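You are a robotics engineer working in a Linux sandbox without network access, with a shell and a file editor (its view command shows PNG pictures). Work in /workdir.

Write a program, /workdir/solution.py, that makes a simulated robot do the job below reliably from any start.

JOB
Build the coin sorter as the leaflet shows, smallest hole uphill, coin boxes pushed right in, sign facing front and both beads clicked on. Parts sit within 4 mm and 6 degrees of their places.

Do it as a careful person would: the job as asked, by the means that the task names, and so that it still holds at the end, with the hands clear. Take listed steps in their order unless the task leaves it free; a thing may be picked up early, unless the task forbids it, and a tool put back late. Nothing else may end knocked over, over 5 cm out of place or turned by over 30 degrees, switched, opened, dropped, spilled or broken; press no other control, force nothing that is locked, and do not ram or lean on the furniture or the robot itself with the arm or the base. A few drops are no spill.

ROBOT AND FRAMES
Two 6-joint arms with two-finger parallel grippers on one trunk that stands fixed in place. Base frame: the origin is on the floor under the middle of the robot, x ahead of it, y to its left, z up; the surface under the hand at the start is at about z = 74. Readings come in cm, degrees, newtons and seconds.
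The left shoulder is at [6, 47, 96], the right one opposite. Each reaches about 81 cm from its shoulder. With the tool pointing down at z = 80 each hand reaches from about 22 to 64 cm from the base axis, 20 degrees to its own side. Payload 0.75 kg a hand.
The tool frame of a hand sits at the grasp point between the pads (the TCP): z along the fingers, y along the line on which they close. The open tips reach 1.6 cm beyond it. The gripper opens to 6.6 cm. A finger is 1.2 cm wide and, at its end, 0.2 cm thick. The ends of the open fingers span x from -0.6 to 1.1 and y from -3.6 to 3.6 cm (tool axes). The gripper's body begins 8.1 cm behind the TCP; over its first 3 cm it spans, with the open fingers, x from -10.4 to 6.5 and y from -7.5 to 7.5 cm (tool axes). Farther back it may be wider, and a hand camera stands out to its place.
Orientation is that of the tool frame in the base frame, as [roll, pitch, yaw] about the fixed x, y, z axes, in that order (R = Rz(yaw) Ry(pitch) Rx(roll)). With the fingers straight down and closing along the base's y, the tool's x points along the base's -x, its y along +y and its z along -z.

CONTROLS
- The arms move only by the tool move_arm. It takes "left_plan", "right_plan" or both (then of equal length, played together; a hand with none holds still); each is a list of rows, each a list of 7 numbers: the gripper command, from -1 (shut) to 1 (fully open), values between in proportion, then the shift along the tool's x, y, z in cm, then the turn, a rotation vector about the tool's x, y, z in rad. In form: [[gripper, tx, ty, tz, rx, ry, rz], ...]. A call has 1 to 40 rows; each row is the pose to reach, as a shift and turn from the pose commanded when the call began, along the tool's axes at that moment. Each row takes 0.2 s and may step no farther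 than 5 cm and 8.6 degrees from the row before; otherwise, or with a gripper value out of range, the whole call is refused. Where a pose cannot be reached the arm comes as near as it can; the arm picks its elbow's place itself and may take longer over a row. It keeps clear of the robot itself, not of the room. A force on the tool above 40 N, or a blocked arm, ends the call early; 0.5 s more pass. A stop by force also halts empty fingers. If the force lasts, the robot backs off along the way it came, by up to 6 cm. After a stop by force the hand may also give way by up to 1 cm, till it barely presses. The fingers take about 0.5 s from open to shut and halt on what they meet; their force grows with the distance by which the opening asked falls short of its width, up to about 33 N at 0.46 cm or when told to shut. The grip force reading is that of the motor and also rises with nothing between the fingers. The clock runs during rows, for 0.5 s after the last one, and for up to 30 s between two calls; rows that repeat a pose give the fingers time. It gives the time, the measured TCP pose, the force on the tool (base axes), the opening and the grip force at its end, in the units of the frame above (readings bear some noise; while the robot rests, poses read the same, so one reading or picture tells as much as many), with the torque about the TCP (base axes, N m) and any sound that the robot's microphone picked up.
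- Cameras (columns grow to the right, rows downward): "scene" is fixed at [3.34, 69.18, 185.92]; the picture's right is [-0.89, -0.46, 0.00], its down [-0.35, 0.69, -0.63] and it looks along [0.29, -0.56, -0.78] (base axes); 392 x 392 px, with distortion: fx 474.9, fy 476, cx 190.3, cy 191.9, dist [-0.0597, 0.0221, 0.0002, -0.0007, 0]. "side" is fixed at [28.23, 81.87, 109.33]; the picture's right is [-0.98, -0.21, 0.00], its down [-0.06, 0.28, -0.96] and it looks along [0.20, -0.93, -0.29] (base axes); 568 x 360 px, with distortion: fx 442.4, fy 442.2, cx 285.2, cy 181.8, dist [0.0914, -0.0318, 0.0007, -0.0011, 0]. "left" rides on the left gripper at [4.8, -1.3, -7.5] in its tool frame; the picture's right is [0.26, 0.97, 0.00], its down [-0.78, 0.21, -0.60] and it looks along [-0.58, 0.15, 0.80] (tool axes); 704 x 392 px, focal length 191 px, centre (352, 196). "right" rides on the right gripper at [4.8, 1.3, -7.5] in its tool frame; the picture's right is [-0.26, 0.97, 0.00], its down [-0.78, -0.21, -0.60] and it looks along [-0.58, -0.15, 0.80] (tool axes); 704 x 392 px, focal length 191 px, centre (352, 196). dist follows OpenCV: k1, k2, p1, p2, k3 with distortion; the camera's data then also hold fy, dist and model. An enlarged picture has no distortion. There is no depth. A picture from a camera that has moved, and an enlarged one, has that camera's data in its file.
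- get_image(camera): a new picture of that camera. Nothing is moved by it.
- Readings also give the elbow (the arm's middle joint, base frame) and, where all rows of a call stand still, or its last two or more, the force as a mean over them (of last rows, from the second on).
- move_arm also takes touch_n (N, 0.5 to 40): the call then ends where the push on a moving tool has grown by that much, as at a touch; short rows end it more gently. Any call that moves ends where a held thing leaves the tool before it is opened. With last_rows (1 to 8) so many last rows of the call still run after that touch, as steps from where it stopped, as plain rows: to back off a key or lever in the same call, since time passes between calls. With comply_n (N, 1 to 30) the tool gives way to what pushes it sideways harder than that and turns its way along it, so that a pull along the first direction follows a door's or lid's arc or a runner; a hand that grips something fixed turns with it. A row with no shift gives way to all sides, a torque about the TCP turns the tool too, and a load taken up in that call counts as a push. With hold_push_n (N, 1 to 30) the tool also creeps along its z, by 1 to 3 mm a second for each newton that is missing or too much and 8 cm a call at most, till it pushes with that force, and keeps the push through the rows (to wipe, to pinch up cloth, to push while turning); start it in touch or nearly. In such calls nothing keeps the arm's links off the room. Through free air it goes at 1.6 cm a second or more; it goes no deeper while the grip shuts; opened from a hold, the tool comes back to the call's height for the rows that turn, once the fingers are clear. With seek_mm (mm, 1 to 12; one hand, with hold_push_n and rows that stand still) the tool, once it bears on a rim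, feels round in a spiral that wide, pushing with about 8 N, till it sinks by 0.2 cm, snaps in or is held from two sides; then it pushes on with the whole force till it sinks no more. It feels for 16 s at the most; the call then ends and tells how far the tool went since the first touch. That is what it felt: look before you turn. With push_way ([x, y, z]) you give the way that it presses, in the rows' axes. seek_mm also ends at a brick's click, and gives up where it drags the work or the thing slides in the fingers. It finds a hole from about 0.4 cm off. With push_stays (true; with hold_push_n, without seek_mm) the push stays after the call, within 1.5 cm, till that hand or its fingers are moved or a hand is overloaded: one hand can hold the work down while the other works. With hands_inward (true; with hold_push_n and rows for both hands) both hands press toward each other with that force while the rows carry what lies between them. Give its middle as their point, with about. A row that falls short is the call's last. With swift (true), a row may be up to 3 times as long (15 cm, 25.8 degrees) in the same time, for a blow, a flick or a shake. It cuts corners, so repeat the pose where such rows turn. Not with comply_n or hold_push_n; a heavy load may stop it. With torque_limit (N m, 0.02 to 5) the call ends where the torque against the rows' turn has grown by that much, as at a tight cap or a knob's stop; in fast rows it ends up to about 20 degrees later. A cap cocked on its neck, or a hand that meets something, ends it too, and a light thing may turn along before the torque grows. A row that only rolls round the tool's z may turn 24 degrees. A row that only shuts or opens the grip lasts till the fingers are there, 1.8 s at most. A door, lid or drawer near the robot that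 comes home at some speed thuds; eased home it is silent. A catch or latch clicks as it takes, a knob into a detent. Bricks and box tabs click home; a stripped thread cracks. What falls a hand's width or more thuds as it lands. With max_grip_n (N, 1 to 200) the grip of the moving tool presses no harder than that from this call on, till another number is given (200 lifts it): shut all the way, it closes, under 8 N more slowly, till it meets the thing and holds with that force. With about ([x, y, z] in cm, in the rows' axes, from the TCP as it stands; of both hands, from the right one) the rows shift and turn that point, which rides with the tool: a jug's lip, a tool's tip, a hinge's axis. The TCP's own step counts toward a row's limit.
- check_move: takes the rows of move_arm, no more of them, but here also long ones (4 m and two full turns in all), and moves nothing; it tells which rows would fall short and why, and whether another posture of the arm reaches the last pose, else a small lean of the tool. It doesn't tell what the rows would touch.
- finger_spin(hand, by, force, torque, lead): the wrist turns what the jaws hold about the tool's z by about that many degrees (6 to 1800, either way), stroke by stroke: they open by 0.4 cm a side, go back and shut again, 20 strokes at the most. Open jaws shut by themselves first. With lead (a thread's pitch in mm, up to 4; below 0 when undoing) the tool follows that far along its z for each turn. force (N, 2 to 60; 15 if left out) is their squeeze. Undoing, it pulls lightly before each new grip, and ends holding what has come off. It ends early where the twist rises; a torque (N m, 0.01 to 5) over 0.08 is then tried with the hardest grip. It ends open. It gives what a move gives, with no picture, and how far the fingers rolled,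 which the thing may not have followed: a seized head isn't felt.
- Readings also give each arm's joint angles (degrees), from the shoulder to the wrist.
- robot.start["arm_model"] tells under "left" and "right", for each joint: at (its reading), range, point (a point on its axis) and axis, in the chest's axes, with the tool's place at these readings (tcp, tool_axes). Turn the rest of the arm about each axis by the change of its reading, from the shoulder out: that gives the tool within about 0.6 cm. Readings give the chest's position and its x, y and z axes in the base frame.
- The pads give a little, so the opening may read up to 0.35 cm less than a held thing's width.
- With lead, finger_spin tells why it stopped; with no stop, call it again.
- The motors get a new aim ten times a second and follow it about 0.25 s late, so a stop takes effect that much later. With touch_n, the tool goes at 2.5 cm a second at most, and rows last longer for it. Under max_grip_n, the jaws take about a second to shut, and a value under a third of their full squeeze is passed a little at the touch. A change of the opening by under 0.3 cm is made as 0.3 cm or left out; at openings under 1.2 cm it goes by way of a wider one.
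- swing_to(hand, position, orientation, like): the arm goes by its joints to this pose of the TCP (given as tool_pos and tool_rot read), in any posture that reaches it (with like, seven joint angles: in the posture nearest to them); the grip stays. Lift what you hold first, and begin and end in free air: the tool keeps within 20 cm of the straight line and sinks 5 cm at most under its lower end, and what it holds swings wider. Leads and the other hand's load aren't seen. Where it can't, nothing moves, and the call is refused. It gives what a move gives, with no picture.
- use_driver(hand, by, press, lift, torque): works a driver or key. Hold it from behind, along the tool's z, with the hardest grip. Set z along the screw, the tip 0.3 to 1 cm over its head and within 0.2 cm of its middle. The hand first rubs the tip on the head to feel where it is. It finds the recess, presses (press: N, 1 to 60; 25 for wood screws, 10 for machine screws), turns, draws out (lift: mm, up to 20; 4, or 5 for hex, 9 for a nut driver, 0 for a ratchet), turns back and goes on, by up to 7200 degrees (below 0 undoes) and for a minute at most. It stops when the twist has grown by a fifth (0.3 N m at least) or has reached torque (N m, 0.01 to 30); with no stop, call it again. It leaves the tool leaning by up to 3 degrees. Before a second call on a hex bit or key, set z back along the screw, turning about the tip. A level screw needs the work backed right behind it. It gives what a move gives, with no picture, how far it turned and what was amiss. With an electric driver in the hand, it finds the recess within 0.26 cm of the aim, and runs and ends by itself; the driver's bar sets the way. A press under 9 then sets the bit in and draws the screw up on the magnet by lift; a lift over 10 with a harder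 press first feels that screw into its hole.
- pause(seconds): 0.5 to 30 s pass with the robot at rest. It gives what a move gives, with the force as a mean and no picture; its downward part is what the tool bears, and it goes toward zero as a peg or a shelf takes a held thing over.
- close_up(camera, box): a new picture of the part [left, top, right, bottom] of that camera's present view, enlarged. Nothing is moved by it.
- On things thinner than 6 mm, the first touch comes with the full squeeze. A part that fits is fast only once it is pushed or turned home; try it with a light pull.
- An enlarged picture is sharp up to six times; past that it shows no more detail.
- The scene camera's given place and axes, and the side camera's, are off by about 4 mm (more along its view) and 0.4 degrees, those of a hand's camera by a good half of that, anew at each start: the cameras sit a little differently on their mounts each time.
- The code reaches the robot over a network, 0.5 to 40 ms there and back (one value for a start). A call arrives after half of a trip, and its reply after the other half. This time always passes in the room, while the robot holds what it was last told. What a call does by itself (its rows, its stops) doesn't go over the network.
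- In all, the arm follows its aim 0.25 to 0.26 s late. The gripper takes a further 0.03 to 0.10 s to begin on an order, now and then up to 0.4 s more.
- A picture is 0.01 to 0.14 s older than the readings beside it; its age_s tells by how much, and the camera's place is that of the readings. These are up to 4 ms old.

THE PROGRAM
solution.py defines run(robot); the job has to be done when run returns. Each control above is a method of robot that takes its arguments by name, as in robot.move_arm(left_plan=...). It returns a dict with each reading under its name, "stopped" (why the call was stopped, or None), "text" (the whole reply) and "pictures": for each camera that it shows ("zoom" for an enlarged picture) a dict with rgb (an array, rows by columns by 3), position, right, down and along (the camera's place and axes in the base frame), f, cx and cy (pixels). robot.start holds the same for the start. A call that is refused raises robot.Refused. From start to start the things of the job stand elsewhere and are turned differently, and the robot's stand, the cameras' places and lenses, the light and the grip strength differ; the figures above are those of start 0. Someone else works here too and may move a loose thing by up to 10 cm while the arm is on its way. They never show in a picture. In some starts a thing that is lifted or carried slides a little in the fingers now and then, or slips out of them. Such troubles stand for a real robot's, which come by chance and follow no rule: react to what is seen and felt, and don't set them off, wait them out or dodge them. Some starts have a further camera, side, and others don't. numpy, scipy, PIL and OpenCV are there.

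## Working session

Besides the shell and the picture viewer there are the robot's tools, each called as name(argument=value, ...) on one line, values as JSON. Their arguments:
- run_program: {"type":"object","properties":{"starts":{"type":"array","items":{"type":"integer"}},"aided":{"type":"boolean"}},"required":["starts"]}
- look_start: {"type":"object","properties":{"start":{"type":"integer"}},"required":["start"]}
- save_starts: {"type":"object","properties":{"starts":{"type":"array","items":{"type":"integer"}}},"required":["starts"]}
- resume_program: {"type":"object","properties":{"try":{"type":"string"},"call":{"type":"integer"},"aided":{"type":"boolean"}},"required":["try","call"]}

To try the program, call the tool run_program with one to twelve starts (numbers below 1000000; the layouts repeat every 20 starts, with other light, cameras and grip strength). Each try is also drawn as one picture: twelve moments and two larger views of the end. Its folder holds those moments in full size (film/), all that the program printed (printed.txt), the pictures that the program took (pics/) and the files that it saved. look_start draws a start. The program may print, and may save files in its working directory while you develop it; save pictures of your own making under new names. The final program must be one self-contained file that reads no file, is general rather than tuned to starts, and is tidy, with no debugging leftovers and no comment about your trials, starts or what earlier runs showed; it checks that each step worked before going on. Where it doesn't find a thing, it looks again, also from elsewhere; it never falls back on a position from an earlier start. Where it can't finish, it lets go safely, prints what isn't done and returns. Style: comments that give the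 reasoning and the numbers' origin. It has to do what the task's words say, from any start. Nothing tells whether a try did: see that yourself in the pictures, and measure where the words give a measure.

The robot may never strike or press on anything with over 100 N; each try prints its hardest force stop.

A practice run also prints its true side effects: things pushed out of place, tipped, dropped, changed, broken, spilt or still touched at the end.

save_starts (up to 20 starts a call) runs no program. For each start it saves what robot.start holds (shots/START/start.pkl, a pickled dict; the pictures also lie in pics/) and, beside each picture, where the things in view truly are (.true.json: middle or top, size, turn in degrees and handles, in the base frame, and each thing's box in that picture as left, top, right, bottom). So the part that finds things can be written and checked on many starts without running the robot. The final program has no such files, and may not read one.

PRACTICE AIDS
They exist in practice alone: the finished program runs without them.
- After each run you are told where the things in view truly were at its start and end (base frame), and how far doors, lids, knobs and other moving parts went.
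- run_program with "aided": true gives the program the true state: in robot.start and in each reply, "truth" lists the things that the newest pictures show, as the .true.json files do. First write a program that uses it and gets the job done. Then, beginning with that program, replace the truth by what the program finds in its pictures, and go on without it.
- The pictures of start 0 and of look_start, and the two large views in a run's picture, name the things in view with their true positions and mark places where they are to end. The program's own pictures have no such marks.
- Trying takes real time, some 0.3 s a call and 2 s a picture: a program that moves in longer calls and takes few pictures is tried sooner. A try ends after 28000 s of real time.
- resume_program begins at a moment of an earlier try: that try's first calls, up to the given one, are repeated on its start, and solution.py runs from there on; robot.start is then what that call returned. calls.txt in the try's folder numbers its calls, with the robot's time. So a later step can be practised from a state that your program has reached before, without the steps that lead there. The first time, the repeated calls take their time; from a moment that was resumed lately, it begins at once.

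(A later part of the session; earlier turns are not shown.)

```bash
cd /workdir; cat src/50_scene.py
```

```text
# --------------------------------------------------------------------------------------
# The table with all that is on it: keeping clear of it, and finding it in pictures.
# --------------------------------------------------------------------------------------


class Obstacles:
    """The boxes round some frames' shapes, for distances to points."""

    def __init__(self, frames, wide_berth=()):
        boxes = [(frame.world(), low, high) for frame in frames for low, high in frame.shape.bounds]
        boxes += [(frame.world(), low - 1.5, high + 1.5) for frame in wide_berth for low, high in frame.shape.bounds]
        self.axes = np.array([T[:3, :3] for T, _, _ in boxes])
        self.middles = np.array([apply(T, (low + high) / 2) for T, low, high in boxes])
        self.halves = np.array([(high - low) / 2 for _, low, high in boxes])

    def distances(self, points, which=slice(None)):
        beyond = np.abs((points - self.middles[which, None]) @ self.axes[which]) - self.halves[which, None]
        return norm(np.maximum(beyond, 0), axis=2) + np.minimum(beyond.max(2), 0)

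    def clearance(self, points, enough=4.0):
        middle = (points.min(0) + points.max(0)) / 2
        near = self.distances(middle[None])[:, 0] < norm(points - middle, axis=1).max() + enough
        return min(self.distances(points, near).min(), enough) if near.any() else enough


def finger_skin(arm, opening):
    return np.vstack([f.shape.skin + [0, side * opening / 2, 0] for f, side in zip(arm.fingers, (-1, 1))])


def swept(arm, poses):
    """The room that a hand takes up at some poses."""
    return Obstacles([Frame("hand", None, T @ inv(arm.hand.world()) @ frame.world(), frame.shape)
                      for T in poses for frame in (arm.hand, *arm.fingers)])


def watching_pose(target, azimuth, elevation, distance, ahead):
    """The tool pose whose camera sees a target in the given direction, 'ahead' degrees ahead of the fingers' axis."""
    way = apply(turn("z", azimuth) @ turn("y", elevation), (1, 0, 0))
    return shift(*(target - distance * way)) @ turn("z", azimuth) @ turn("y", elevation + ahead - 90) @ DOWN @ shift(
        -4.8, 0, 7.5)


class Scene:
    def __init__(self, robot):
        self.left, self.right = self.arms = Arm(robot, "left"), Arm(robot, "right")
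        self.left.other, self.right.other = self.right, self.left
        # Until they are found, the trays and the board are put in the middle of the part of the table where each
        # is searched for: ahead of the left arm, of the robot's middle and of the right arm.
        self.left_tray = Frame("left tray", None, shift(47, 20, TABLE), left_tray_shape())
        self.right_tray = Frame("right tray", None, shift(40, -40, TABLE), right_tray_shape())
        self.board = Frame("board", None, shift(50, -10, TABLE + BOARD), board_shape())
        self.parts = kit(self.left_tray, self.right_tray, self.board)
        # The robot's own stand, and the back of the table from 5 cm behind the left tray, where the leaflet leans.
        self.room = [Frame("table", None, None, plain_block((18, 120), (-120, 120), (0, TABLE))),
                     Frame("stand", None, None, plain_block((-30, 18), (-70, 70), (79.5, 83.3))),
                     Frame("back", self.left_tray, None, plain_block((21.5, 60), (-50, 20), (0, 12))),
                     Frame("back", self.left_tray, None, plain_block((26, 60), (-50, 20), (12, 30)))]

    def things(self):
        return [self.left_tray, self.right_tray, self.board, *self.parts]

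    def on(self, support):
        return [thing for thing in self.things() if support in thing.chain()]

    # ---- moving among things

    def obstacles(self, arm, but=None, other_arm=True):
        frames = [thing for thing in self.things() if thing is not but and arm.hand not in thing.chain()]
        other = [arm.other.hand, *arm.other.fingers, *arm.other.links] if other_arm else []
        return Obstacles(frames + self.room, other)

    def travel(self, arm, goal):
        """Takes the hand, with what it holds, to a true pose: up and back as far as need be, across, and down."""
        end = arm.joints_for(goal)
        if not arm.chain.easy(end):
            raise Trouble(f"the {arm.name} arm cannot reach")
        obstacles, start = self.obstacles(arm), arm.hand.world()
        skins = [arm.hand.shape.skin, finger_skin(arm, arm.opening)]
        if arm.held:
            skins.append(apply(inv(start) @ arm.held.world(), arm.held.shape.skin))
        skin = np.vstack(skins)
        ends = [(apply(T, skin), obstacles.clearance(apply(T, skin))) for T in (start, goal)]

        def length(a, b):
            return 45 * norm((a - b)[:3]) + 20 * norm((a - b)[3:])   # about the hand's way in cm

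        def shortfall(a, b):
            """3 cm of room are wanted, except near the ends, where there may not be so much."""
            worst = 0
            for q in np.linspace(a, b, int(length(a, b) / 2.5) + 2):
                points = apply(arm.true_pose(q), skin)
                wanted = min([3.0] + [room - 0.3 + 0.2 * norm(points - at, axis=1).max() for at, room in ends])
                worst = max(worst, wanted - obstacles.clearance(points))
            return worst

        def waypoints(T, q):
            inward = np.r_[(arm.chain.shoulder - T[:3, 3])[:2], 0]
            found = [(q, 0)]
            for up, back in ((4, 0), (9, 0), (3, 8), (9, 6), (15, 3), (15, 12), (21, 8), (21, 18)):
                above = shift(*(back * inward / norm(inward) + [0, 0, up])) @ T
                via = arm.joints_for(above, q) if arm.chain.stretch(above) < STRETCH else None
                if arm.chain.easy(via):
                    found.append((via, shortfall(q, via)))
            return found

        best = shortfall(arm.q, end), [end]
        if best[0] > 0:
            routes = itertools.product(waypoints(start, arm.q), waypoints(goal, end))
            for (a, bad_a), (b, bad_b) in sorted(routes, key=lambda r: length(arm.q, r[0][0]) + length(
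                    r[0][0], r[1][0]) + length(r[1][0], end)):
                if max(bad_a, bad_b) < best[0]:
                    best = min(best, (max(bad_a, bad_b, shortfall(a, b)), [a, b, end]), key=lambda found: found[0])
        if best[0] > 2:
            raise Trouble(f"the {arm.name} arm finds no free way")
        # Each leg starts and ends slowly, since the arm follows a quarter of a second late and would cut corners.
        path = []
        for a, b in zip([arm.q] + best[1], best[1]):
            if length(a, b) > 0:
                count = int(length(a, b) / 2.6) + 3
                path += [a + (b - a) * (1 - np.cos(np.pi * k / count)) / 2 for k in range(1, count + 1)]
        arm.follow(path or [end], learn=0.8)

    def park(self, arm):
        """Takes a hand back toward its shoulder, high above its tray."""
        self.travel(arm, grip_pose((34, 33 * arm.side, TABLE + 27), 15, -10 * arm.side))

    def make_way(self, arm, poses):
        """Parks the other hand if it is near any of this hand's coming poses."""
        other = arm.other
        skin = apply(other.hand.world(), np.vstack([other.hand.shape.skin, finger_skin(other, other.opening)]))
        if swept(arm, poses).clearance(skin, 6) < 6:
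            self.park(other)

    def station(self, arm, target, azimuths, elevations, distances, ahead, keep_off=None, visible=()):
        """The first pose with a view of the target that a hand can take with room to spare, or None.

        keep_off: the room that the other hand is going to need. visible: points that nothing may hide.
        """
        obstacles, things = self.obstacles(arm), self.obstacles(arm.other, other_arm=False)
        skin = np.vstack([arm.hand.shape.skin, finger_skin(arm, OPENING)])
        for distance, elevation, azimuth in itertools.product(distances, elevations, azimuths):
            T = watching_pose(target, azimuth, elevation, distance, ahead)
            points, lens = apply(T, skin), (T @ arm.camera.local)[:3, 3]
            rays = [point + np.arange(2, distance)[:, None] * (lens - point) / distance for point in visible]
            if (arm.chain.stretch(T) < STRETCH - 2 and obstacles.clearance(points) >= 4
                    and (keep_off is None or keep_off.clearance(points, 7) >= 7)
                    and all(things.clearance(ray) > 0.5 and keep_off.clearance(ray) > 0.3 for ray in rays)
                    and arm.chain.easy(arm.joints_for(T))):
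                return T
        return None

    def stand_at(self, arm, station):
        if norm(difference(station, arm.hand.world()) / slack(2, 5)) > 1:
            self.travel(arm, station)
        if not arm.held and arm.grip < 1:
            arm.set_opening(OPENING)

    # ---- looking

    def sight(self, arm, counted, points=None, margin=0.0):
        """A new picture, with all that may hide things in it and the things whose edges count."""
        drawn = self.things() + arm.fingers + [arm.other.hand, *arm.other.fingers, *arm.other.links]
        return arm.picture(points, margin), drawn, counted

    def kept(self, arm, sights):
        """Hangs a hand's sights on a stand-in for it, so that the hand may move on. Gives the stand-in."""
        stand_in = Frame("stand-in", None, arm.hand.world())
        for view, drawn, _ in sights:
            view.camera = Frame("camera", stand_in, arm.camera.local)
            drawn[:] = [Frame(f.name, stand_in, f.local, f.shape) if f in arm.fingers else f for f in drawn]
        return stand_in

    def bearing(self, arm, support, sight):
        """Finds a hand's true pose from its picture of a tray or the board with what stands on it."""
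        strange = arm.strangeness()
        sights, hand = [(*sight[:2], self.on(support))], slack(0.2 + 0.7 * strange, 0.4 + 2 * strange)
        # The trays and the board lie loose, and each part that is drawn out or set in may shift them a little.
        fit = Fit(sights, {arm.hand: hand, support: slack((0.15, 0.15, 0), (0, 0, 0.4))})
        if strange > 0.3 or fit.refine().agreement()[0] < 0.68:
            fit.undo()
            fit.search([arm.hand])
        share, total = fit.agreement()
        if total > 150 and (share < 0.6 or fit.surprise() > 25):
            # That explains the picture badly: something may have given the support a shove.
            self.report("bearing doubtful", fit)
            found = arm.hand.local.copy(), support.local.copy()
            fit.undo()
            shoved = Fit(sights, {arm.hand: hand, support: slack((1.5, 1.5, 0), (0, 0, 5))})
            if shoved.search([support, arm.hand], count=5000).agreement()[0] > share - 0.02:
                fit = shoved
            else:
                arm.hand.local, support.local = found
        self.report("bearing", fit)
        share, total = fit.agreement()
        if share < 0.52 or total < 40 or fit.surprise() > 25:
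            fit.undo()
            return False
        return True

    def report(self, what, fit):
        pass

    def find_support(self, arm, support, spread, turned=5):
        """Searches the table for a tray or the board, from one side after another."""
        believed = support.local.copy()
        middle = apply(support.world(), support.shape.middle)
        outward = np.arctan2(*(middle - arm.chain.shoulder)[1::-1]) / DEG
        for azimuth, elevation, distance in ((outward / 2, 58, 36), (outward, 50, 42), (0, 68, 40), (outward / 2, 45, 34)):
            station = self.station(arm, middle, azimuth * np.array([1, 0.5, 1.5]), (elevation, elevation + 8), [distance], 14)
            if station is None:
                continue
            self.stand_at(arm, station)
            before = arm.hand.local.copy()
            drawn = self.on(support)
            sight = arm.picture(), drawn + arm.fingers, drawn
            doubt = 0.4 + 0.6 * arm.strangeness()
            fit = Fit([sight], {support: slack((spread, spread, 0), (0, 0, turned)), arm.hand: slack(doubt, 2.4 * doubt)})
            share, total = fit.search([support, arm.hand], count=8000, keep=5).agreement()
            self.report("find " + support.name, fit)
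            if share > 0.55 and total > 100:
                arm.sighted()
                return
            support.local, arm.hand.local = believed.copy(), before
        raise Trouble(f"the {support.name} was not found")

    def survey(self):
        for arm in self.arms:
            raised = shift(z=max(0, TABLE + 28 - arm.hand.world()[2, 3])) @ arm.hand.world()   # well above the posts
            if arm.chain.stretch(raised) < STRETCH:
                arm.move(raised, step=2, learn=0.8)
            arm.find_camera()
        # Both arms see the board, which ties together what each finds on its own side.
        self.find_support(self.right, self.right_tray, 7)
        self.find_support(self.right, self.board, 7)
        self.find_support(self.left, self.board, 0.3, 0.7)
        self.find_support(self.left, self.left_tray, 7)
```

```bash
cd /workdir; cat src/10_geom.py src/20_shapes.py
```

```text
import itertools
from dataclasses import dataclass, replace

import cv2
import numpy as np
from scipy.spatial import ConvexHull
from scipy.spatial.transform import Rotation

# --------------------------------------------------------------------------------------
# Poses. All lengths are cm; a pose is a 4 x 4 matrix; a twist is (shift, rotation vector).
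# --------------------------------------------------------------------------------------

DEG = np.pi / 180
inv = np.linalg.inv
norm = np.linalg.norm


def pose(p=(0, 0, 0), R=None):
    T = np.eye(4)
    T[:3, 3] = p
    if R is not None:
        T[:3, :3] = R
    return T


def shift(x=0.0, y=0.0, z=0.0):
    return pose((x, y, z))


def turn(axis, degrees):
    return from_twist(np.r_[0, 0, 0, np.eye(3)["xyz".index(axis)] * degrees * DEG])


def from_twist(t):
    return pose(t[:3], cv2.Rodrigues(np.array(t[3:], float))[0])


def to_twist(T):
    return np.r_[T[:3, 3], Rotation.from_matrix(T[:3, :3]).as_rotvec()]


def apply(T, points):
    return np.asarray(points, float) @ T[:3, :3].T + T[:3, 3]


def difference(A, B):
    """The shift and turn, both along the outer axes, that take pose B to pose A."""
    return np.r_[A[:3, 3] - B[:3, 3], Rotation.from_matrix(A[:3, :3] @ B[:3, :3].T).as_rotvec()]


def nudged(T, t):
    """Pose T shifted and turned about its own origin, along the outer axes."""
    return pose(T[:3, 3] + t[:3], from_twist(t)[:3, :3] @ T[:3, :3])


def yaw_of(T):
    return np.arctan2(T[1, 0], T[0, 0]) / DEG


# --------------------------------------------------------------------------------------
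# Shapes: flat-faced solids whose edges are looked for in the pictures.
# --------------------------------------------------------------------------------------


class Shape:
    """A solid made of prisms and turned bodies. Each face has a material; each edge knows its two faces."""

    def __init__(self):
        self.points, self.faces, self.edge_list, self.bounds = [], [], [], []

    def _add_points(self, points):
        first = len(self.points)
        self.points.extend(points)
        return list(range(first, len(self.points)))

    def _add_bounds(self, index):
        points = np.array(self.points)[index]
        self.bounds.append((points.min(0), points.max(0)))

    def _add_face(self, loops, material):
        self.faces.append((loops, material))
        return len(self.faces) - 1

    def prism(self, outline, axis, low, high, cap, side, holes=(), inner="dark", seen=True):
        """An outline pulled along an axis; its coordinates are (y, z), (z, x) or (x, y) for axis x, y or z."""
        k = "xyz".index(axis)
        rings = []
        for n, loop in enumerate([outline, *holes]):
            loop = np.array(loop, float)
            area = np.sum(loop[:, 0] * np.roll(loop[:, 1], -1) - loop[:, 1] * np.roll(loop[:, 0], -1))
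            if (area > 0) != (n == 0):
                loop = loop[::-1]
            ends = [self._add_points(np.roll(np.c_[np.full(len(loop), w), loop], k, axis=1)) for w in (low, high)]
            rings.append((loop, *ends))
        return self._join(rings, cap, side, inner, seen)

    def loft(self, lower, upper, material):
        """The solid between two level outlines of (x, y, z) points, anticlockwise. Only its outline is looked for."""
        rings = [(np.array(lower)[:, :2], self._add_points(lower), self._add_points(upper))]
        self._join(rings, material, material, None, True)
        self.edge_list = [(*edge[:4], False) for edge in self.edge_list]
        return self

    def _join(self, rings, cap, side, inner, seen):
        self._add_bounds(rings[0][1] + rings[0][2])
        bottom = self._add_face([ring[1][::-1] for ring in rings], cap)
        top = self._add_face([ring[2] for ring in rings], cap)
        for n, (loop, lo, hi) in enumerate(rings):
            m = len(loop)
            walls = [self._add_face([[lo[i], lo[(i + 1) % m], hi[(i + 1) % m], hi[i]]], inner if n else side)
                     for i in range(m)]
            if not seen:
                continue
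            for i in range(m):
                j = (i + 1) % m
                self.edge_list.append((hi[i], hi[j], top, walls[i], True))
                self.edge_list.append((lo[j], lo[i], bottom, walls[i], True))
                a, b = loop[i] - loop[i - 1], loop[j] - loop[i]
                if n == 0:
                    self.edge_list.append((lo[i], hi[i], walls[i - 1], walls[i], a @ b < 0.7 * norm(a) * norm(b)))
        return self

    def block(self, x, y, z, cap, side=None, **more):
        return self.prism(rectangle(x, y), "z", z[0], z[1], cap, side or cap, **more)

    def turned(self, profile, material, sides=20):
        """A body of revolution about z from (radius, height) pairs, bottom first. Only its outline is looked for."""
        rings = [self._add_points(np.c_[circle(0, 0, r, sides), np.full(sides, z)]) for r, z in profile]
        bands = [[self._add_face([rings[0][::-1]], material)] * sides]
        for lo, hi in zip(rings, rings[1:]):
            self._add_bounds(lo + hi)
            bands.append([self._add_face([[lo[i], lo[(i + 1) % sides], hi[(i + 1) % sides], hi[i]]], material)
                          for i in range(sides)])
        bands.append([self._add_face([rings[-1]], material)] * sides)
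        for n, ring in enumerate(rings):
            for i in range(sides):
                self.edge_list.append((ring[(i + 1) % sides], ring[i], bands[n][i], bands[n + 1][i], False))
                if n + 1 < len(rings):
                    self.edge_list.append((ring[i], rings[n + 1][i], bands[n + 1][i - 1], bands[n + 1][i], False))
        return self

    def hull(self, points, material):
        """The convex hull of points. It hides what lies behind it; its edges are not looked for."""
        index, hull = self._add_points(points), ConvexHull(points)
        self._add_bounds(index)
        for corners, plane in zip(hull.simplices, hull.equations):
            a, b, c = hull.points[corners]
            outward = np.cross(b - a, c - a) @ plane[:3] > 0
            self._add_face([[index[i] for i in (corners if outward else corners[::-1])]], material)
        return self

    def done(self):
        self.points = np.array(self.points)
        edges = np.array(self.edge_list, int).reshape(-1, 5)
        self.edge_ends, self.edge_faces, self.edge_sharp = edges[:, :2], edges[:, 2:4], edges[:, 4] > 0
        normals = []
        for loops, _ in self.faces:
            p = self.points[loops[0]]
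            n = np.cross(p, np.roll(p, -1, axis=0)).sum(0)
            normals.append(n / max(norm(n), 1e-9))
        self.normals = np.array(normals)
        self.anchors = np.array([self.points[loops[0][0]] for loops, _ in self.faces])
        self.bounds = np.array(self.bounds)
        self.middle = (self.points.min(0) + self.points.max(0)) / 2
        # The skin stands for the solid when it is moved among others: points along its edges, about 0.8 cm apart.
        skin = np.concatenate([np.linspace(a, b, int(norm(a - b) / 0.8) + 2) for loops, _ in self.faces
                               for a, b in zip(self.points[loops[0]], np.roll(self.points[loops[0]], 1, 0))])
        self.skin = skin[np.unique(np.rint(skin / 0.5), axis=0, return_index=True)[1]]
        return self


def rectangle(u, v):
    return [(u[0], v[0]), (u[1], v[0]), (u[1], v[1]), (u[0], v[1])]


def circle(u, v, radius, sides=20):
    a = np.arange(sides) * 2 * np.pi / sides
    return np.c_[u + radius * np.cos(a), v + radius * np.sin(a)]


def around(middle, size):
    return middle - size / 2, middle + size / 2
# --------------------------------------------------------------------------------------
# The kit, as the leaflet names it. Its sizes are measured from enlarged pictures of the parts.
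# On the board, x points to the back, y to the left (uphill), and z starts at its top face.
# --------------------------------------------------------------------------------------

TABLE = 74.0                  # height of the table, from the robot's description
CARD = 0.6                    # wall, ribs and rails are cut from card this thick
SLOT = 0.68                   # width of the slots and notches that take it
TAB = 1.27                    # length of the tabs
PITCH = 5.2                   # from rib to rib
TILT = 10.0                   # slope of the ramp in degrees
SLOPE = np.tan(TILT * DEG)
NOTCH = 1.8                   # depth of the notches in ribs and rails
BOARD = 1.65                  # height of the board's top face; the board is 1.4 thick
WALL_X, RAIL_X, POST_X, POST_Y = 5.05, 2.9, 6.9, 7.5
SEAT_Y, SEAT_Z = 10.6, 5.82   # the block's seat on a rail, from the top of the rail's middle notch
COLLAR, POST_LENGTH, SIGN_HEIGHT, BEAD_HEIGHT = 13.78, 19.5, 4.4, 1.8
FLOOR = 0.4                   # of the trays


def rib_y(k):
    return (2 - k) * PITCH


def rib_top(k):
    return 9.72 + SLOPE * rib_y(k)


def mirrored(half):
    return half + [(-u, v) for u, v in half[::-1]]


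def tab_outline(middle, length):
    a, b = around(middle, length)
    return [(a, 0), (a, 0.5 - TAB), (a + 0.3, -TAB), (b - 0.3, -TAB), (b, 0.5 - TAB), (b, 0)]


def board_shape():
    slots = [rectangle(around(0, 5.1), around(rib_y(k), SLOT)) for k in range(5)]
    slots += [rectangle(around(WALL_X, SLOT), around(y, 3.1)) for y in (-5, 5)]
    shape = Shape().block((-6, 8.2), (-12.5, 12.5), (-1.4, 0), "wood", holes=slots)
    for y in (-POST_Y, POST_Y):
        shape.block(around(POST_X, 2.2), around(y, 2.2), (0, 3.4), "wood", holes=[circle(POST_X, y, 0.43, 12)])
    return shape.done()


def wall_shape():
    outline = tab_outline(-5, 3) + tab_outline(5, 3) + [(10.7, 0), (10.7, 5.03), (-10.7, 5.03), (-10.7, 0)]
    return Shape().prism(outline, "x", *around(0, CARD), "card", "flute").done()


def rib_shape(k):
    """Rib k from the left. Four have a bed for the ramp between two lugs; the last has a raised stop instead."""
    top, (inner, outer) = rib_top(k), around(RAIL_X, SLOT)
    half = [(4.6, 0), (4.6, top), (outer + 0.2, top), (outer, top - 0.3), (outer, top - NOTCH), (inner, top - NOTCH),
            (inner, top - 0.3), (inner - 0.2, top)]
    half += [(2.1, top), (1.96, top - 0.3), (1.96, top - 1)] if k < 4 else [(2.0, top), (1.6, top + 0.82)]
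    outline = tab_outline(0, 5) + mirrored(half)
    return Shape().prism([(z, x) for x, z in outline], "y", *around(0, CARD), "card", "flute").done()


def ramp_shape():
    holes = [circle(0, 6.25 - 5.27 * k, 0.79 + 0.22 * k) for k in range(4)]
    return Shape().block((-1.9, 1.9), (-11.8, 11.8), (0, 0.9), "white", "flute", holes=holes).done()


def rail_shape():
    """The origin is at the top of the middle notch."""
    def lower(y, lift=0.0):
        return y, SLOPE * y - NOTCH + lift

    outline = [lower(-11.8, 6.02), lower(6.2, 6.02), (7.4, 6.52), (8.23, 6.52), (8.33, SEAT_Z), (12.86, SEAT_Z),
               (12.97, 6.52), (13.5, 6.52), lower(13.5)]
    for y in map(rib_y, range(5)):
        outline += [lower(y + 0.66), lower(y + 0.36, 0.47), (y + 0.36, SLOPE * y), (y - 0.36, SLOPE * y),
                    lower(y - 0.36, 0.47), lower(y - 0.66)]
    return Shape().prism(outline + [lower(-11.8)], "x", *around(0, CARD), "teal", "flute").done()


def block_shape():
    slot = rectangle((-1.58, 1.58), (-0.18, 0.18))
    shape = Shape().block((-3.2, 3.2), (-2.2, 2.2), (0.6, 2.4), "orange", "flute", holes=[slot])
    return shape.block((-2.5, 2.5), (-2.2, 2.2), (0, 0.6), "flute").done()


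def box_shape():
    hollow = rectangle((-4.0, 4.2), (-1.85, 1.85))
    shape = Shape().block((-4.3, 4.5), (-2.15, 2.15), (0.15, 3.4), "paint", holes=[hollow], inner="paint")
    shape.block((-4.3, 4.5), (-2.15, 2.15), (0, 0.15), "paint")
    return shape.block((-6.3, -4.3), (-0.89, 0.89), (0.85, 2.6), "wood").done()


def post_shape():
    profile = [(0.26, 0), (0.4, 0.3), (0.4, COLLAR - 1), (0.8, COLLAR - 1), (0.8, COLLAR), (0.4, COLLAR),
               (0.4, 18.3), (0.3, 18.31), (0.3, 19), (0.1, POST_LENGTH)]
    return Shape().turned(profile, "wood", 16).done()


def sign_shape():
    holes = [circle(0, y, 0.49, 12) for y in (-POST_Y, POST_Y)]
    return Shape().block((-0.8, 0.8), (-9.5, 9.5), (0, SIGN_HEIGHT), "wood", holes=holes).done()


def bead_shape():
    return Shape().turned([(0.9, 0), (0.9, 1.5), (0.8, 1.71), (0.6, BEAD_HEIGHT)], "red").done()


def tray_shape(x, holders):
    inside = (x[0] + 0.4, x[1] - 0.4), (-13.6, 13.6)
    shape = Shape().block(x, (-14, 14), (0, 0.7), "tray", holes=[rectangle(*inside)], inner="tray")
    shape.bounds.clear()   # the rim's box would fill the tray, and the rim is too low to be in the way
    shape.block(*inside, (0, FLOOR), "tray", seen=False)
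    for x, y, top in holders:
        shape.block(x, y, (FLOOR, top), "tray")
    return shape.done()


def left_tray_shape():
    return tray_shape((-16.35, 16.35), [(around(11, 7), around(0, 24), 0.6 + TAB)])


def right_tray_shape():
    return tray_shape((-9, 23.5), [(around(0, 2), around(0, 16), 0.6 + TAB),
                                   (around(13, 9), around(-11.25, CARD), 4.6), (around(13, 9), around(9.55, CARD), 7.7),
                                   (around(20.5, 2.2), around(-5, 2.2), 3.8), (around(20.5, 2.2), around(5, 2.2), 3.8)])


def finger_shape(side):
    """In tool axes, from the finger's inner face. The tapered end is exact; the rest is a little too large."""
    def own(points):
        return (np.array(points) * [1, side, 1])[::side]

    shape = Shape().loft(own([(-2.03, 0.5, -3.6), (1.87, 0.46, -3.6), (1.87, 2.56, -3.6), (-2.03, 2.36, -3.6)]),
                         own([(-0.12, -0.045, 1.6), (0.88, -0.045, 1.6), (0.88, 0.1, 1.6), (-0.12, 0.1, 1.6)]), "finger")
    for outline in ([(1.9, -3.3), (2.6, -4.0), (2.85, -4.9), (2.6, -5.7), (2.1, -6.1)],
                    [(-2.1, -3.4), (1.9, -3.4), (-3, -6), (2.1, -6), (-3, -9), (2.1, -9)]):
        shape.hull(own([(x, y, z) for x, z in outline for y in (0.4, 2.7)]), "finger")
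    return shape.done()


def hand_shape(camera_y):
    """The gripper's body in tool axes: the bar that the fingers run on, the wrist, the camera and the far bracket."""
    shape = Shape().block((-4, 3.5), (-7.5, 7.5), (-11, -8.1), "arm", seen=False)
    shape.block((-3.2, 3.2), (-4, 4), (-23, -11), "arm", seen=False)
    shape.block((3.9, 6.5), around(camera_y, 2.6), (-10.3, -7), "arm", seen=False)
    bracket = [(-10.9, -10.7), (-12, -13.2), (-7.5, -15.2), (-3, -14.5), (-3, -12.6)]
    return shape.hull(np.array([(x, y, z) for x, z in bracket for y in (-2.3, 2.3)]), "arm").done()


def plain_block(x, y, z):
    return Shape().block(x, y, z, "arm", seen=False).done()
```

```bash
cd /workdir; cat src/30_vision.py
```

```text
# --------------------------------------------------------------------------------------
# Seeing: a tree of frames carries shapes and cameras; the free ones are moved until the
# shapes' edges lie on the edges in the pictures.
# --------------------------------------------------------------------------------------


# Brightness and two colour differences of log RGB, scaled so that both kinds of step count alike.
OPPONENT = np.array([[1 / 3, 1 / 3, 1 / 3], [1, -1, 0], [0.577, 0.577, -1.155]], np.float32)
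RANDOM = np.random.default_rng(0)


class Frame:
    """A pose relative to a parent frame, perhaps with a shape."""

    def __init__(self, name, parent=None, local=None, shape=None):
        self.name, self.parent, self.shape = name, parent, shape
        self.local = np.eye(4) if local is None else local.copy()

    def world(self):
        return self.local if self.parent is None else self.parent.world() @ self.local

    def chain(self):
        return [self] + (self.parent.chain() if self.parent else [])

    def put(self, world_pose):
        self.local = world_pose.copy() if self.parent is None else inv(self.parent.world()) @ world_pose

    def attach(self, parent):
        here = self.world()
        self.parent = parent
        self.put(here)


def slack(cm, degrees):
    """Standard deviations of a pose along and about its own axes; each argument is one number or three."""
    return np.r_[np.broadcast_to(cm, 3), np.broadcast_to(degrees, 3) * DEG] + 1e-5


class View:
    """One picture, with the frame of the camera that took it (x right, y down, z ahead)."""

    NEAR = 0.8   # nothing nearer to the lens than this is drawn

    def __init__(self, rgb, f, cx, cy, camera):
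        self.rgb, self.f, self.camera = rgb, f, camera
        self.centre = np.array([cx, cy]) - 0.5   # pixel centres lie at half numbers
        self.height, self.width = rgb.shape[:2]
        self.colour = cv2.GaussianBlur(rgb.astype(np.float32), (0, 0), 0.6)
        self.maps = {}

    def project(self, points):
        return self.centre + self.f * points[..., :2] / np.maximum(points[..., 2:], 1e-3)

    def pixel_of(self, world_points):
        return self.project(apply(inv(self.camera.world()), world_points))

    def rays(self, pixels):
        return np.concatenate([(pixels - self.centre) / self.f, np.ones(pixels.shape[:-1] + (1,))], -1)

    def inside(self, pixels, margin=0):
        return np.all((pixels >= margin) & (pixels <= [self.width - 1 - margin, self.height - 1 - margin]), -1)

    def sample(self, image, pixels):
        flat = pixels.reshape(len(pixels), -1, 2).astype(np.float32)
        values = cv2.remap(image, flat[..., 0], flat[..., 1], cv2.INTER_LINEAR, borderMode=cv2.BORDER_REPLICATE)
        return values.reshape(pixels.shape[:-1] + image.shape[2:])

    def clipped(self, loop):
        if loop[:, 2].min() >= self.NEAR:
            return loop
        out = []
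        for a, b in zip(loop, np.roll(loop, -1, axis=0)):
            if a[2] >= self.NEAR:
                out.append(a)
            if (a[2] >= self.NEAR) != (b[2] >= self.NEAR):
                out.append(a + (b - a) * (self.NEAR - a[2]) / (b[2] - a[2]))
        return np.array(out).reshape(-1, 3)

    def render(self, frames):
        """Notes for each pixel the nearest face (0: none), and for each face its plane, material and owner."""
        self.face_at = np.zeros((self.height, self.width), np.int32)
        nearness = np.zeros((self.height, self.width), np.float32)
        planes, self.face_material, self.face_owner = [np.zeros(3)], ["none"], [None]
        u = ((np.arange(self.width) - self.centre[0]) / self.f).astype(np.float32)
        v = ((np.arange(self.height) - self.centre[1]) / self.f).astype(np.float32)
        to_camera = inv(self.camera.world())
        for frame in frames:
            shape, T = frame.shape, to_camera @ frame.world()
            points, normals = apply(T, shape.points), shape.normals @ T[:3, :3].T
            pixels, in_front = self.project(points), points[:, 2].min() >= self.NEAR
            if points[:, 2].max() < self.NEAR or in_front and (
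                    np.any(pixels.max(0) < 0) or np.any(pixels.min(0) > [self.width, self.height])):
                continue
            offsets = np.sum(normals * apply(T, shape.anchors), 1)
            for k in np.flatnonzero(offsets < -1e-3):
                loops, material = shape.faces[k]
                loops = [pixels[loop] if in_front else self.project(self.clipped(points[loop])) for loop in loops]
                if len(loops[0]) < 3:
                    continue
                x0, y0 = np.maximum(loops[0].min(0), 0).astype(int)
                x1, y1 = np.minimum(loops[0].max(0) + 2, [self.width, self.height]).astype(int)
                if x1 <= x0 or y1 <= y0:
                    continue
                mask = np.zeros((y1 - y0, x1 - x0), np.uint8)
                cv2.fillPoly(mask, [np.rint((p - [x0, y0]) * 16).astype(np.int32) for p in loops if len(p)], 1, 8, 4)
                a, b, c = plane = normals[k] / offsets[k]
                near = np.float32(a) * u[x0:x1] + (np.float32(b) * v[y0:y1, None] + np.float32(c))
                np.minimum(near, 1 / max(points[shape.faces[k][0][0], 2].min(), self.NEAR), out=near)
                wins = (mask > 0) & (near > nearness[y0:y1, x0:x1])
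                nearness[y0:y1, x0:x1][wins] = near[wins]
                self.face_at[y0:y1, x0:x1][wins] = len(planes)
                planes.append(plane)
                self.face_material.append(material)
                self.face_owner.append(frame)
        self.face_plane, self.face_material = np.array(planes), np.array(self.face_material)

    def faces_at(self, pixels):
        x, y = np.rint(pixels).astype(int).T
        return self.face_at[np.clip(y, 0, self.height - 1), np.clip(x, 0, self.width - 1)]

    def edge_points(self, frame, spacing=4.0):
        """Points on the visible edges of a frame's shape, after render()."""
        shape, T = frame.shape, inv(self.camera.world()) @ frame.world()
        facing = np.sum((shape.normals @ T[:3, :3].T) * apply(T, shape.anchors), 1) < 0
        front = facing[shape.edge_faces].sum(1)
        edges = np.flatnonzero((front == 1) | (front == 2) & shape.edge_sharp)
        ends = apply(T, shape.points)[shape.edge_ends[edges]]
        keep = ends[:, :, 2].min(1) > self.NEAR
        edges, ends = edges[keep], ends[keep]
        span = np.diff(self.project(ends), axis=1)[:, 0]
        length = norm(span, axis=1)
        counts = np.minimum(length / spacing + edges * 0.618 % 1, 150).astype(int)   # short edges take turns
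        which = np.repeat(np.arange(len(edges)), counts)
        along = (np.arange(len(which)) - np.repeat(np.cumsum(counts) - counts, counts) + 0.5) / counts[which]
        depth = ends[which, :, 2]
        along = along * depth[:, 0] / (along * depth[:, 0] + (1 - along) * depth[:, 1])
        points = ends[which, 0] + along[:, None] * (ends[which, 1] - ends[which, 0])
        pixels = self.project(points)
        tangent = span[which] / length[which, None]
        normal = tangent @ np.array([[0.0, 1.0], [-1.0, 0.0]])
        keep = self.inside(pixels, 3) & (points[:, 2] > 3.5)   # nearer to the lens, a hair's breadth is many pixels
        # A point is dropped where a face on either side of it lies in front of it.
        rays, sides = self.rays(pixels), []
        depth = points[:, 2] - np.where(shape.edge_sharp[edges[which]], 0.12, 0.6)
        for step in (-1.6 * normal, 1.6 * normal, -2.5 * tangent, 2.5 * tangent):
            sides.append(self.faces_at(pixels + step))
            keep &= np.sum(self.face_plane[sides[-1]] * rays, 1) * depth < 1
        unit = self.face_plane / np.maximum(norm(self.face_plane, axis=1, keepdims=True), 1e-9)
        materials = self.face_material[np.stack(sides[:2], 1)]
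        alike = materials[:, 0] == materials[:, 1]
        keep &= ~alike | (np.sum(unit[sides[0]] * unit[sides[1]], 1) < 0.9)
        keep &= np.any(materials != "dark", 1) & np.any(materials != "none", 1)
        return Edges(frame, apply(inv(T), points[keep]), normal[keep], materials[keep],
                     np.where(alike, 0.4, 1.0)[keep], edges[which][keep], along[keep])

    def edge_candidates(self, edges, reach):
        """Looks across each edge point for steps of colour. Gives the offsets (px) and strengths of the best three."""
        pixels = self.pixel_of(apply(edges.frame.world(), edges.points))
        steps = np.arange(-reach - 3, reach + 4.0)
        tangent = edges.normal @ np.array([[0.0, -1.0], [1.0, 0.0]])
        spots = (pixels[:, None, None] + steps[:, None, None] * edges.normal[:, None, None]
                 + np.array([-1.5, 0, 1.5])[:, None] * tangent[:, None, None])
        plain = self.sample(self.colour, spots).mean(2)
        profile = np.log(plain + 25)
        strength = norm((plain[:, 2:] - plain[:, :-2]) @ OPPONENT.T, axis=2)
        before, here, after = strength[:, 1:-3], strength[:, 2:-2], strength[:, 3:-1]
        peak = (here > before) & (here >= after)
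        offsets = steps[3:-3] + np.clip(0.5 * (before - after) / np.minimum(before - 2 * here + after, -1e-6), -.5, .5)
        # Steps of under 0.04 in the logarithm are grain; from 0.25 on a step counts in full.
        contrast = norm((profile[:, 4:-2] - profile[:, 2:-4]) @ OPPONENT.T, axis=2)
        quality = peak * np.clip((contrast - 0.04) / 0.2, 0, 1) ** 0.7
        best = np.argsort(-quality, 1)[:, :4]
        across = np.sum(pixels * edges.normal, 1)[:, None]
        return across + np.take_along_axis(offsets, best, 1), np.take_along_axis(quality, best, 1)

    def edge_maps(self, spread):
        """For eight directions, how clear an edge lies within spread px of each pixel; nearer ones count more."""
        if not self.maps:
            logs = np.log(self.colour + 25)
            logs = cv2.transform(logs, OPPONENT)
            gx, gy = (cv2.Sobel(logs, cv2.CV_32F, *d, scale=0.25) for d in ((1, 0), (0, 1)))
            xx, xy, yy = (cv2.GaussianBlur((a * b).sum(2), (3, 3), 0.6) for a, b in ((gx, gx), (gx, gy), (gy, gy)))
            angle = 0.5 * np.arctan2(2 * xy, xx - yy)
            clear = np.clip((np.sqrt(np.sqrt((xx - yy) ** 2 + 4 * xy ** 2)) - 0.05) / 0.2, 0, 1)
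            self.maps[0] = np.array([clear * np.maximum(np.cos(2 * (angle - np.float32(k * np.pi / 8))), 0) ** 4
                                     for k in range(8)])
        if spread not in self.maps:
            disc = cv2.getStructuringElement(cv2.MORPH_ELLIPSE, (2 * (spread // 2) + 1,) * 2)
            near = np.array([cv2.GaussianBlur(cv2.dilate(m, disc), (0, 0), spread / 2.5) for m in self.maps[0]])
            # In clutter every direction answers; that proves nothing.
            self.maps[spread] = near - 0.7 * near.mean(0)
        return self.maps[spread]


class Edges:
    """Edge points of one frame in one view: place in the frame, direction across, material on both sides."""

    def __init__(self, frame, points, normal, materials, weight, index, along):
        self.frame, self.points, self.normal, self.materials, self.weight = frame, points, normal, materials, weight
        self.index, self.along = index, along


def pose_jacobian(frame, world_points):
    """How world points move when the frame is shifted along and turned about its own axes."""
    T = frame.world()
    R = T[:3, :3]
    J = np.empty((len(world_points), 3, 6))
    J[:, :, :3] = R
    for k in range(3):
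        J[:, :, 3 + k] = np.cross(R[:, k], world_points - T[:3, 3])
    return J


class Fit:
    """Fits free frames to pictures.

    sights: (view, frames that are drawn in it, those of them whose edges count).
    free: {frame: slack}; each is held to its present pose by that much.
    """

    def __init__(self, sights, free):
        self.sights, self.free = sights, list(free)
        self.prior = [frame.local.copy() for frame in self.free]
        self.stiffness = 1 / np.concatenate([free[frame] for frame in self.free]) ** 2
        self.groups, self.covariance, self.support = [], None, {}

    def draw(self):
        self.groups = []
        for view, drawn, counted in self.sights:
            view.render(drawn)
            for frame in counted:
                edges = view.edge_points(frame)
                if len(edges.points):
                    self.groups.append((view, edges))

    def departure(self):
        return np.concatenate([to_twist(inv(T) @ frame.local) for T, frame in zip(self.prior, self.free)])

    def surprise(self):
        """The sum of squares of how far the free frames have moved, in units of their slack."""
        return self.stiffness @ self.departure() ** 2

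    def linearised(self, view, edges):
        """Where the edge points lie across their edges (px), and how that changes with the free frames."""
        points = apply(edges.frame.world(), edges.points)
        C = view.camera.world()
        seen = apply(inv(C), points)
        across = np.sum(view.project(seen) * edges.normal, 1)
        slope = np.c_[edges.normal, -np.sum(edges.normal * seen[:, :2], 1) / seen[:, 2]] * view.f / seen[:, 2:]
        slope = slope @ C[:3, :3].T
        J = np.zeros((len(points), 6 * len(self.free)))
        moves_thing, moves_camera = edges.frame.chain(), view.camera.chain()
        for k, frame in enumerate(self.free):
            sign = (frame in moves_thing) - (frame in moves_camera)
            if sign:
                J[:, 6 * k:6 * k + 6] = sign * np.einsum("ni,nij->nj", slope, pose_jacobian(frame, points))
        return across, J

    def settle(self, reach, widths):
        """Finds edges within reach px, then pulls the frames to them, heeding ever nearer ones only."""
        found = [view.edge_candidates(edges, reach) for view, edges in self.groups]
        for width in widths:
            H, g = np.diag(self.stiffness), -self.stiffness * self.departure()
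            self.support = {}
            for (view, edges), (places, quality) in zip(self.groups, found):
                across, J = self.linearised(view, edges)
                gaps = places - across[:, None]
                belief = quality * np.exp(-0.5 * (gaps / width) ** 2)
                share = belief / (belief.sum(1, keepdims=True) + 0.15)
                # Neighbouring points err together, so about four of them count as one measurement.
                weight = edges.weight / (4 * max(width, 0.7) ** 2)
                H += J.T @ (J * (weight * share.sum(1))[:, None])
                g += J.T @ (weight * np.sum(share * gaps, 1))
                hits = np.max(quality * np.exp(-0.5 * (gaps / 1.2) ** 2), 1)
                self.support[view, edges.frame] = np.array([edges.weight @ hits, edges.weight.sum()])
            self.covariance = inv(H)
            step = self.covariance @ g
            for k, frame in enumerate(self.free):
                frame.local = frame.local @ from_twist(step[6 * k:6 * k + 6])

    def refine(self, reach=6):
        self.draw()
        self.settle(reach, np.geomspace(reach / 2, 1.5, 6))
        self.draw()
        self.settle(3, (1.3, 1.0, 0.8, 0.7, 0.7))
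        return self

    def guesses(self, frames, count=2500, keep=3):
        """Samples poses of some free frames within their slack and narrows in on the best few."""
        self.draw()
        columns = np.concatenate([6 * self.free.index(f) + np.arange(6) for f in frames])
        sigma = self.stiffness[columns] ** -0.5
        total = sum(len(edges.points) for _, edges in self.groups)
        if not total:
            return []
        probes = []
        for view, edges in self.groups:
            pick = RANDOM.random(len(edges.points)) < 350 / total
            if pick.any():
                bins = np.rint(np.arctan2(edges.normal[pick, 1], edges.normal[pick, 0]) * 8 / np.pi).astype(int) % 8
                probes.append((view, edges.frame, edges.points[pick], bins, edges.weight[pick]))

        def poses(frame, moved):
            local = moved.get(frame, frame.local[None])
            return local if frame.parent is None else poses(frame.parent, moved) @ local

        def locals_at(twists):
            moved = {}
            for k, frame in enumerate(frames):
                step = np.tile(np.eye(4), (len(twists), 1, 1))
                step[:, :3, :3] = Rotation.from_rotvec(twists[:, 6 * k + 3:6 * k + 6]).as_matrix()
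                step[:, :3, 3] = twists[:, 6 * k:6 * k + 3]
                moved[frame] = frame.local @ step
            return moved

        def pixels_at(twists):
            moved = locals_at(twists)
            for view, frame, points, bins, weight in probes:
                T = (inv(poses(view.camera, moved)) @ poses(frame, moved)).astype(np.float32)
                seen = points.astype(np.float32) @ T[:, :3, :3].transpose(0, 2, 1) + T[:, None, :3, 3]
                yield view, np.broadcast_to(view.project(seen), (len(twists), len(points), 2)), bins, weight

        def scores(twists, spread):
            value = 0
            for view, pixels, bins, weight in pixels_at(twists):
                x, y = np.clip(pixels + 0.5, 0, [view.width - 1, view.height - 1]).astype(int).transpose(2, 0, 1)
                value = value + (view.edge_maps(spread)[bins, y, x] * view.inside(pixels, 1)) @ weight
            return value / min(total, 350) - 0.002 * np.sum((twists / sigma) ** 2, 1)

        # How far the picture moves with each coordinate: steps are then scaled to move it by a given amount.
        unit = np.concatenate([p for _, p, _, _ in pixels_at(np.r_[[0 * sigma], np.diag(sigma * 0.01)])], 1)
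        motion = (unit[1:] - unit[0]).reshape(len(sigma), -1) * 100
        metric = motion @ motion.T / unit.shape[1]

        def best_distinct(twists, value, apart, number):
            chosen = []
            for k in np.argsort(-value)[:600]:
                gaps = (twists[chosen] - twists[k]) / sigma
                if np.all(np.sum(gaps @ metric * gaps, 1) > apart ** 2):
                    chosen.append(k)
                    if len(chosen) == number:
                        break
            return twists[chosen]

        # The farther the picture may be off, the more blurred are the edges that the first samples are scored on.
        off = np.sqrt(np.trace(metric))
        rounds = (21, 11, 5) if off > 35 else (11, 5, 3) if off > 12 else (5, 3)
        twists = RANDOM.standard_normal((count, len(sigma))) * sigma * 1.2
        twists[0] = 0
        value = scores(twists, rounds[0])
        for spread in (rounds[0], *rounds, rounds[-1]):
            leaders = best_distinct(twists, value, spread, 12)
            root = np.linalg.cholesky(inv(np.eye(len(sigma)) * 2 + metric / (0.45 * spread) ** 2))
            twists = np.repeat(leaders, 60, 0)
            twists += RANDOM.standard_normal(twists.shape) @ root.T * sigma * (np.arange(len(twists)) % 60 > 0)[:, None]
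            value = scores(twists, spread)
        leaders = best_distinct(twists, value, 4, keep)
        moved = locals_at(leaders)
        return [{frame: moved[frame][k] for frame in frames} for k in range(len(leaders))]

    def search(self, frames, **how):
        """Refines from where things are and from the best guesses, and keeps what the pictures bear out best."""
        start, best = [frame.local.copy() for frame in self.free], None
        for guess in [{}] + self.guesses(frames, **how):
            for frame, local in zip(self.free, start):
                frame.local = guess.get(frame, local).copy()
            share, total = self.refine().agreement()
            merit = (share - 0.25) * total - self.surprise()
            if best is None or merit > best[0]:
                best = merit, [frame.local.copy() for frame in self.free], self.support, self.covariance
        _, found, self.support, self.covariance = best
        for frame, local in zip(self.free, found):
            frame.local = local
        return self

    def undo(self):
        for frame, local in zip(self.free, self.prior):
            frame.local = local.copy()

    def agreement(self, frames=None, view=None):
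        """The share (0..1) of the expected edges that the pictures show, and how many points were expected."""
        hits, total = sum((counts for (v, f), counts in self.support.items()
                           if (frames is None or f in frames) and view in (None, v)), np.zeros(2))
        return hits / max(total, 1), total
```

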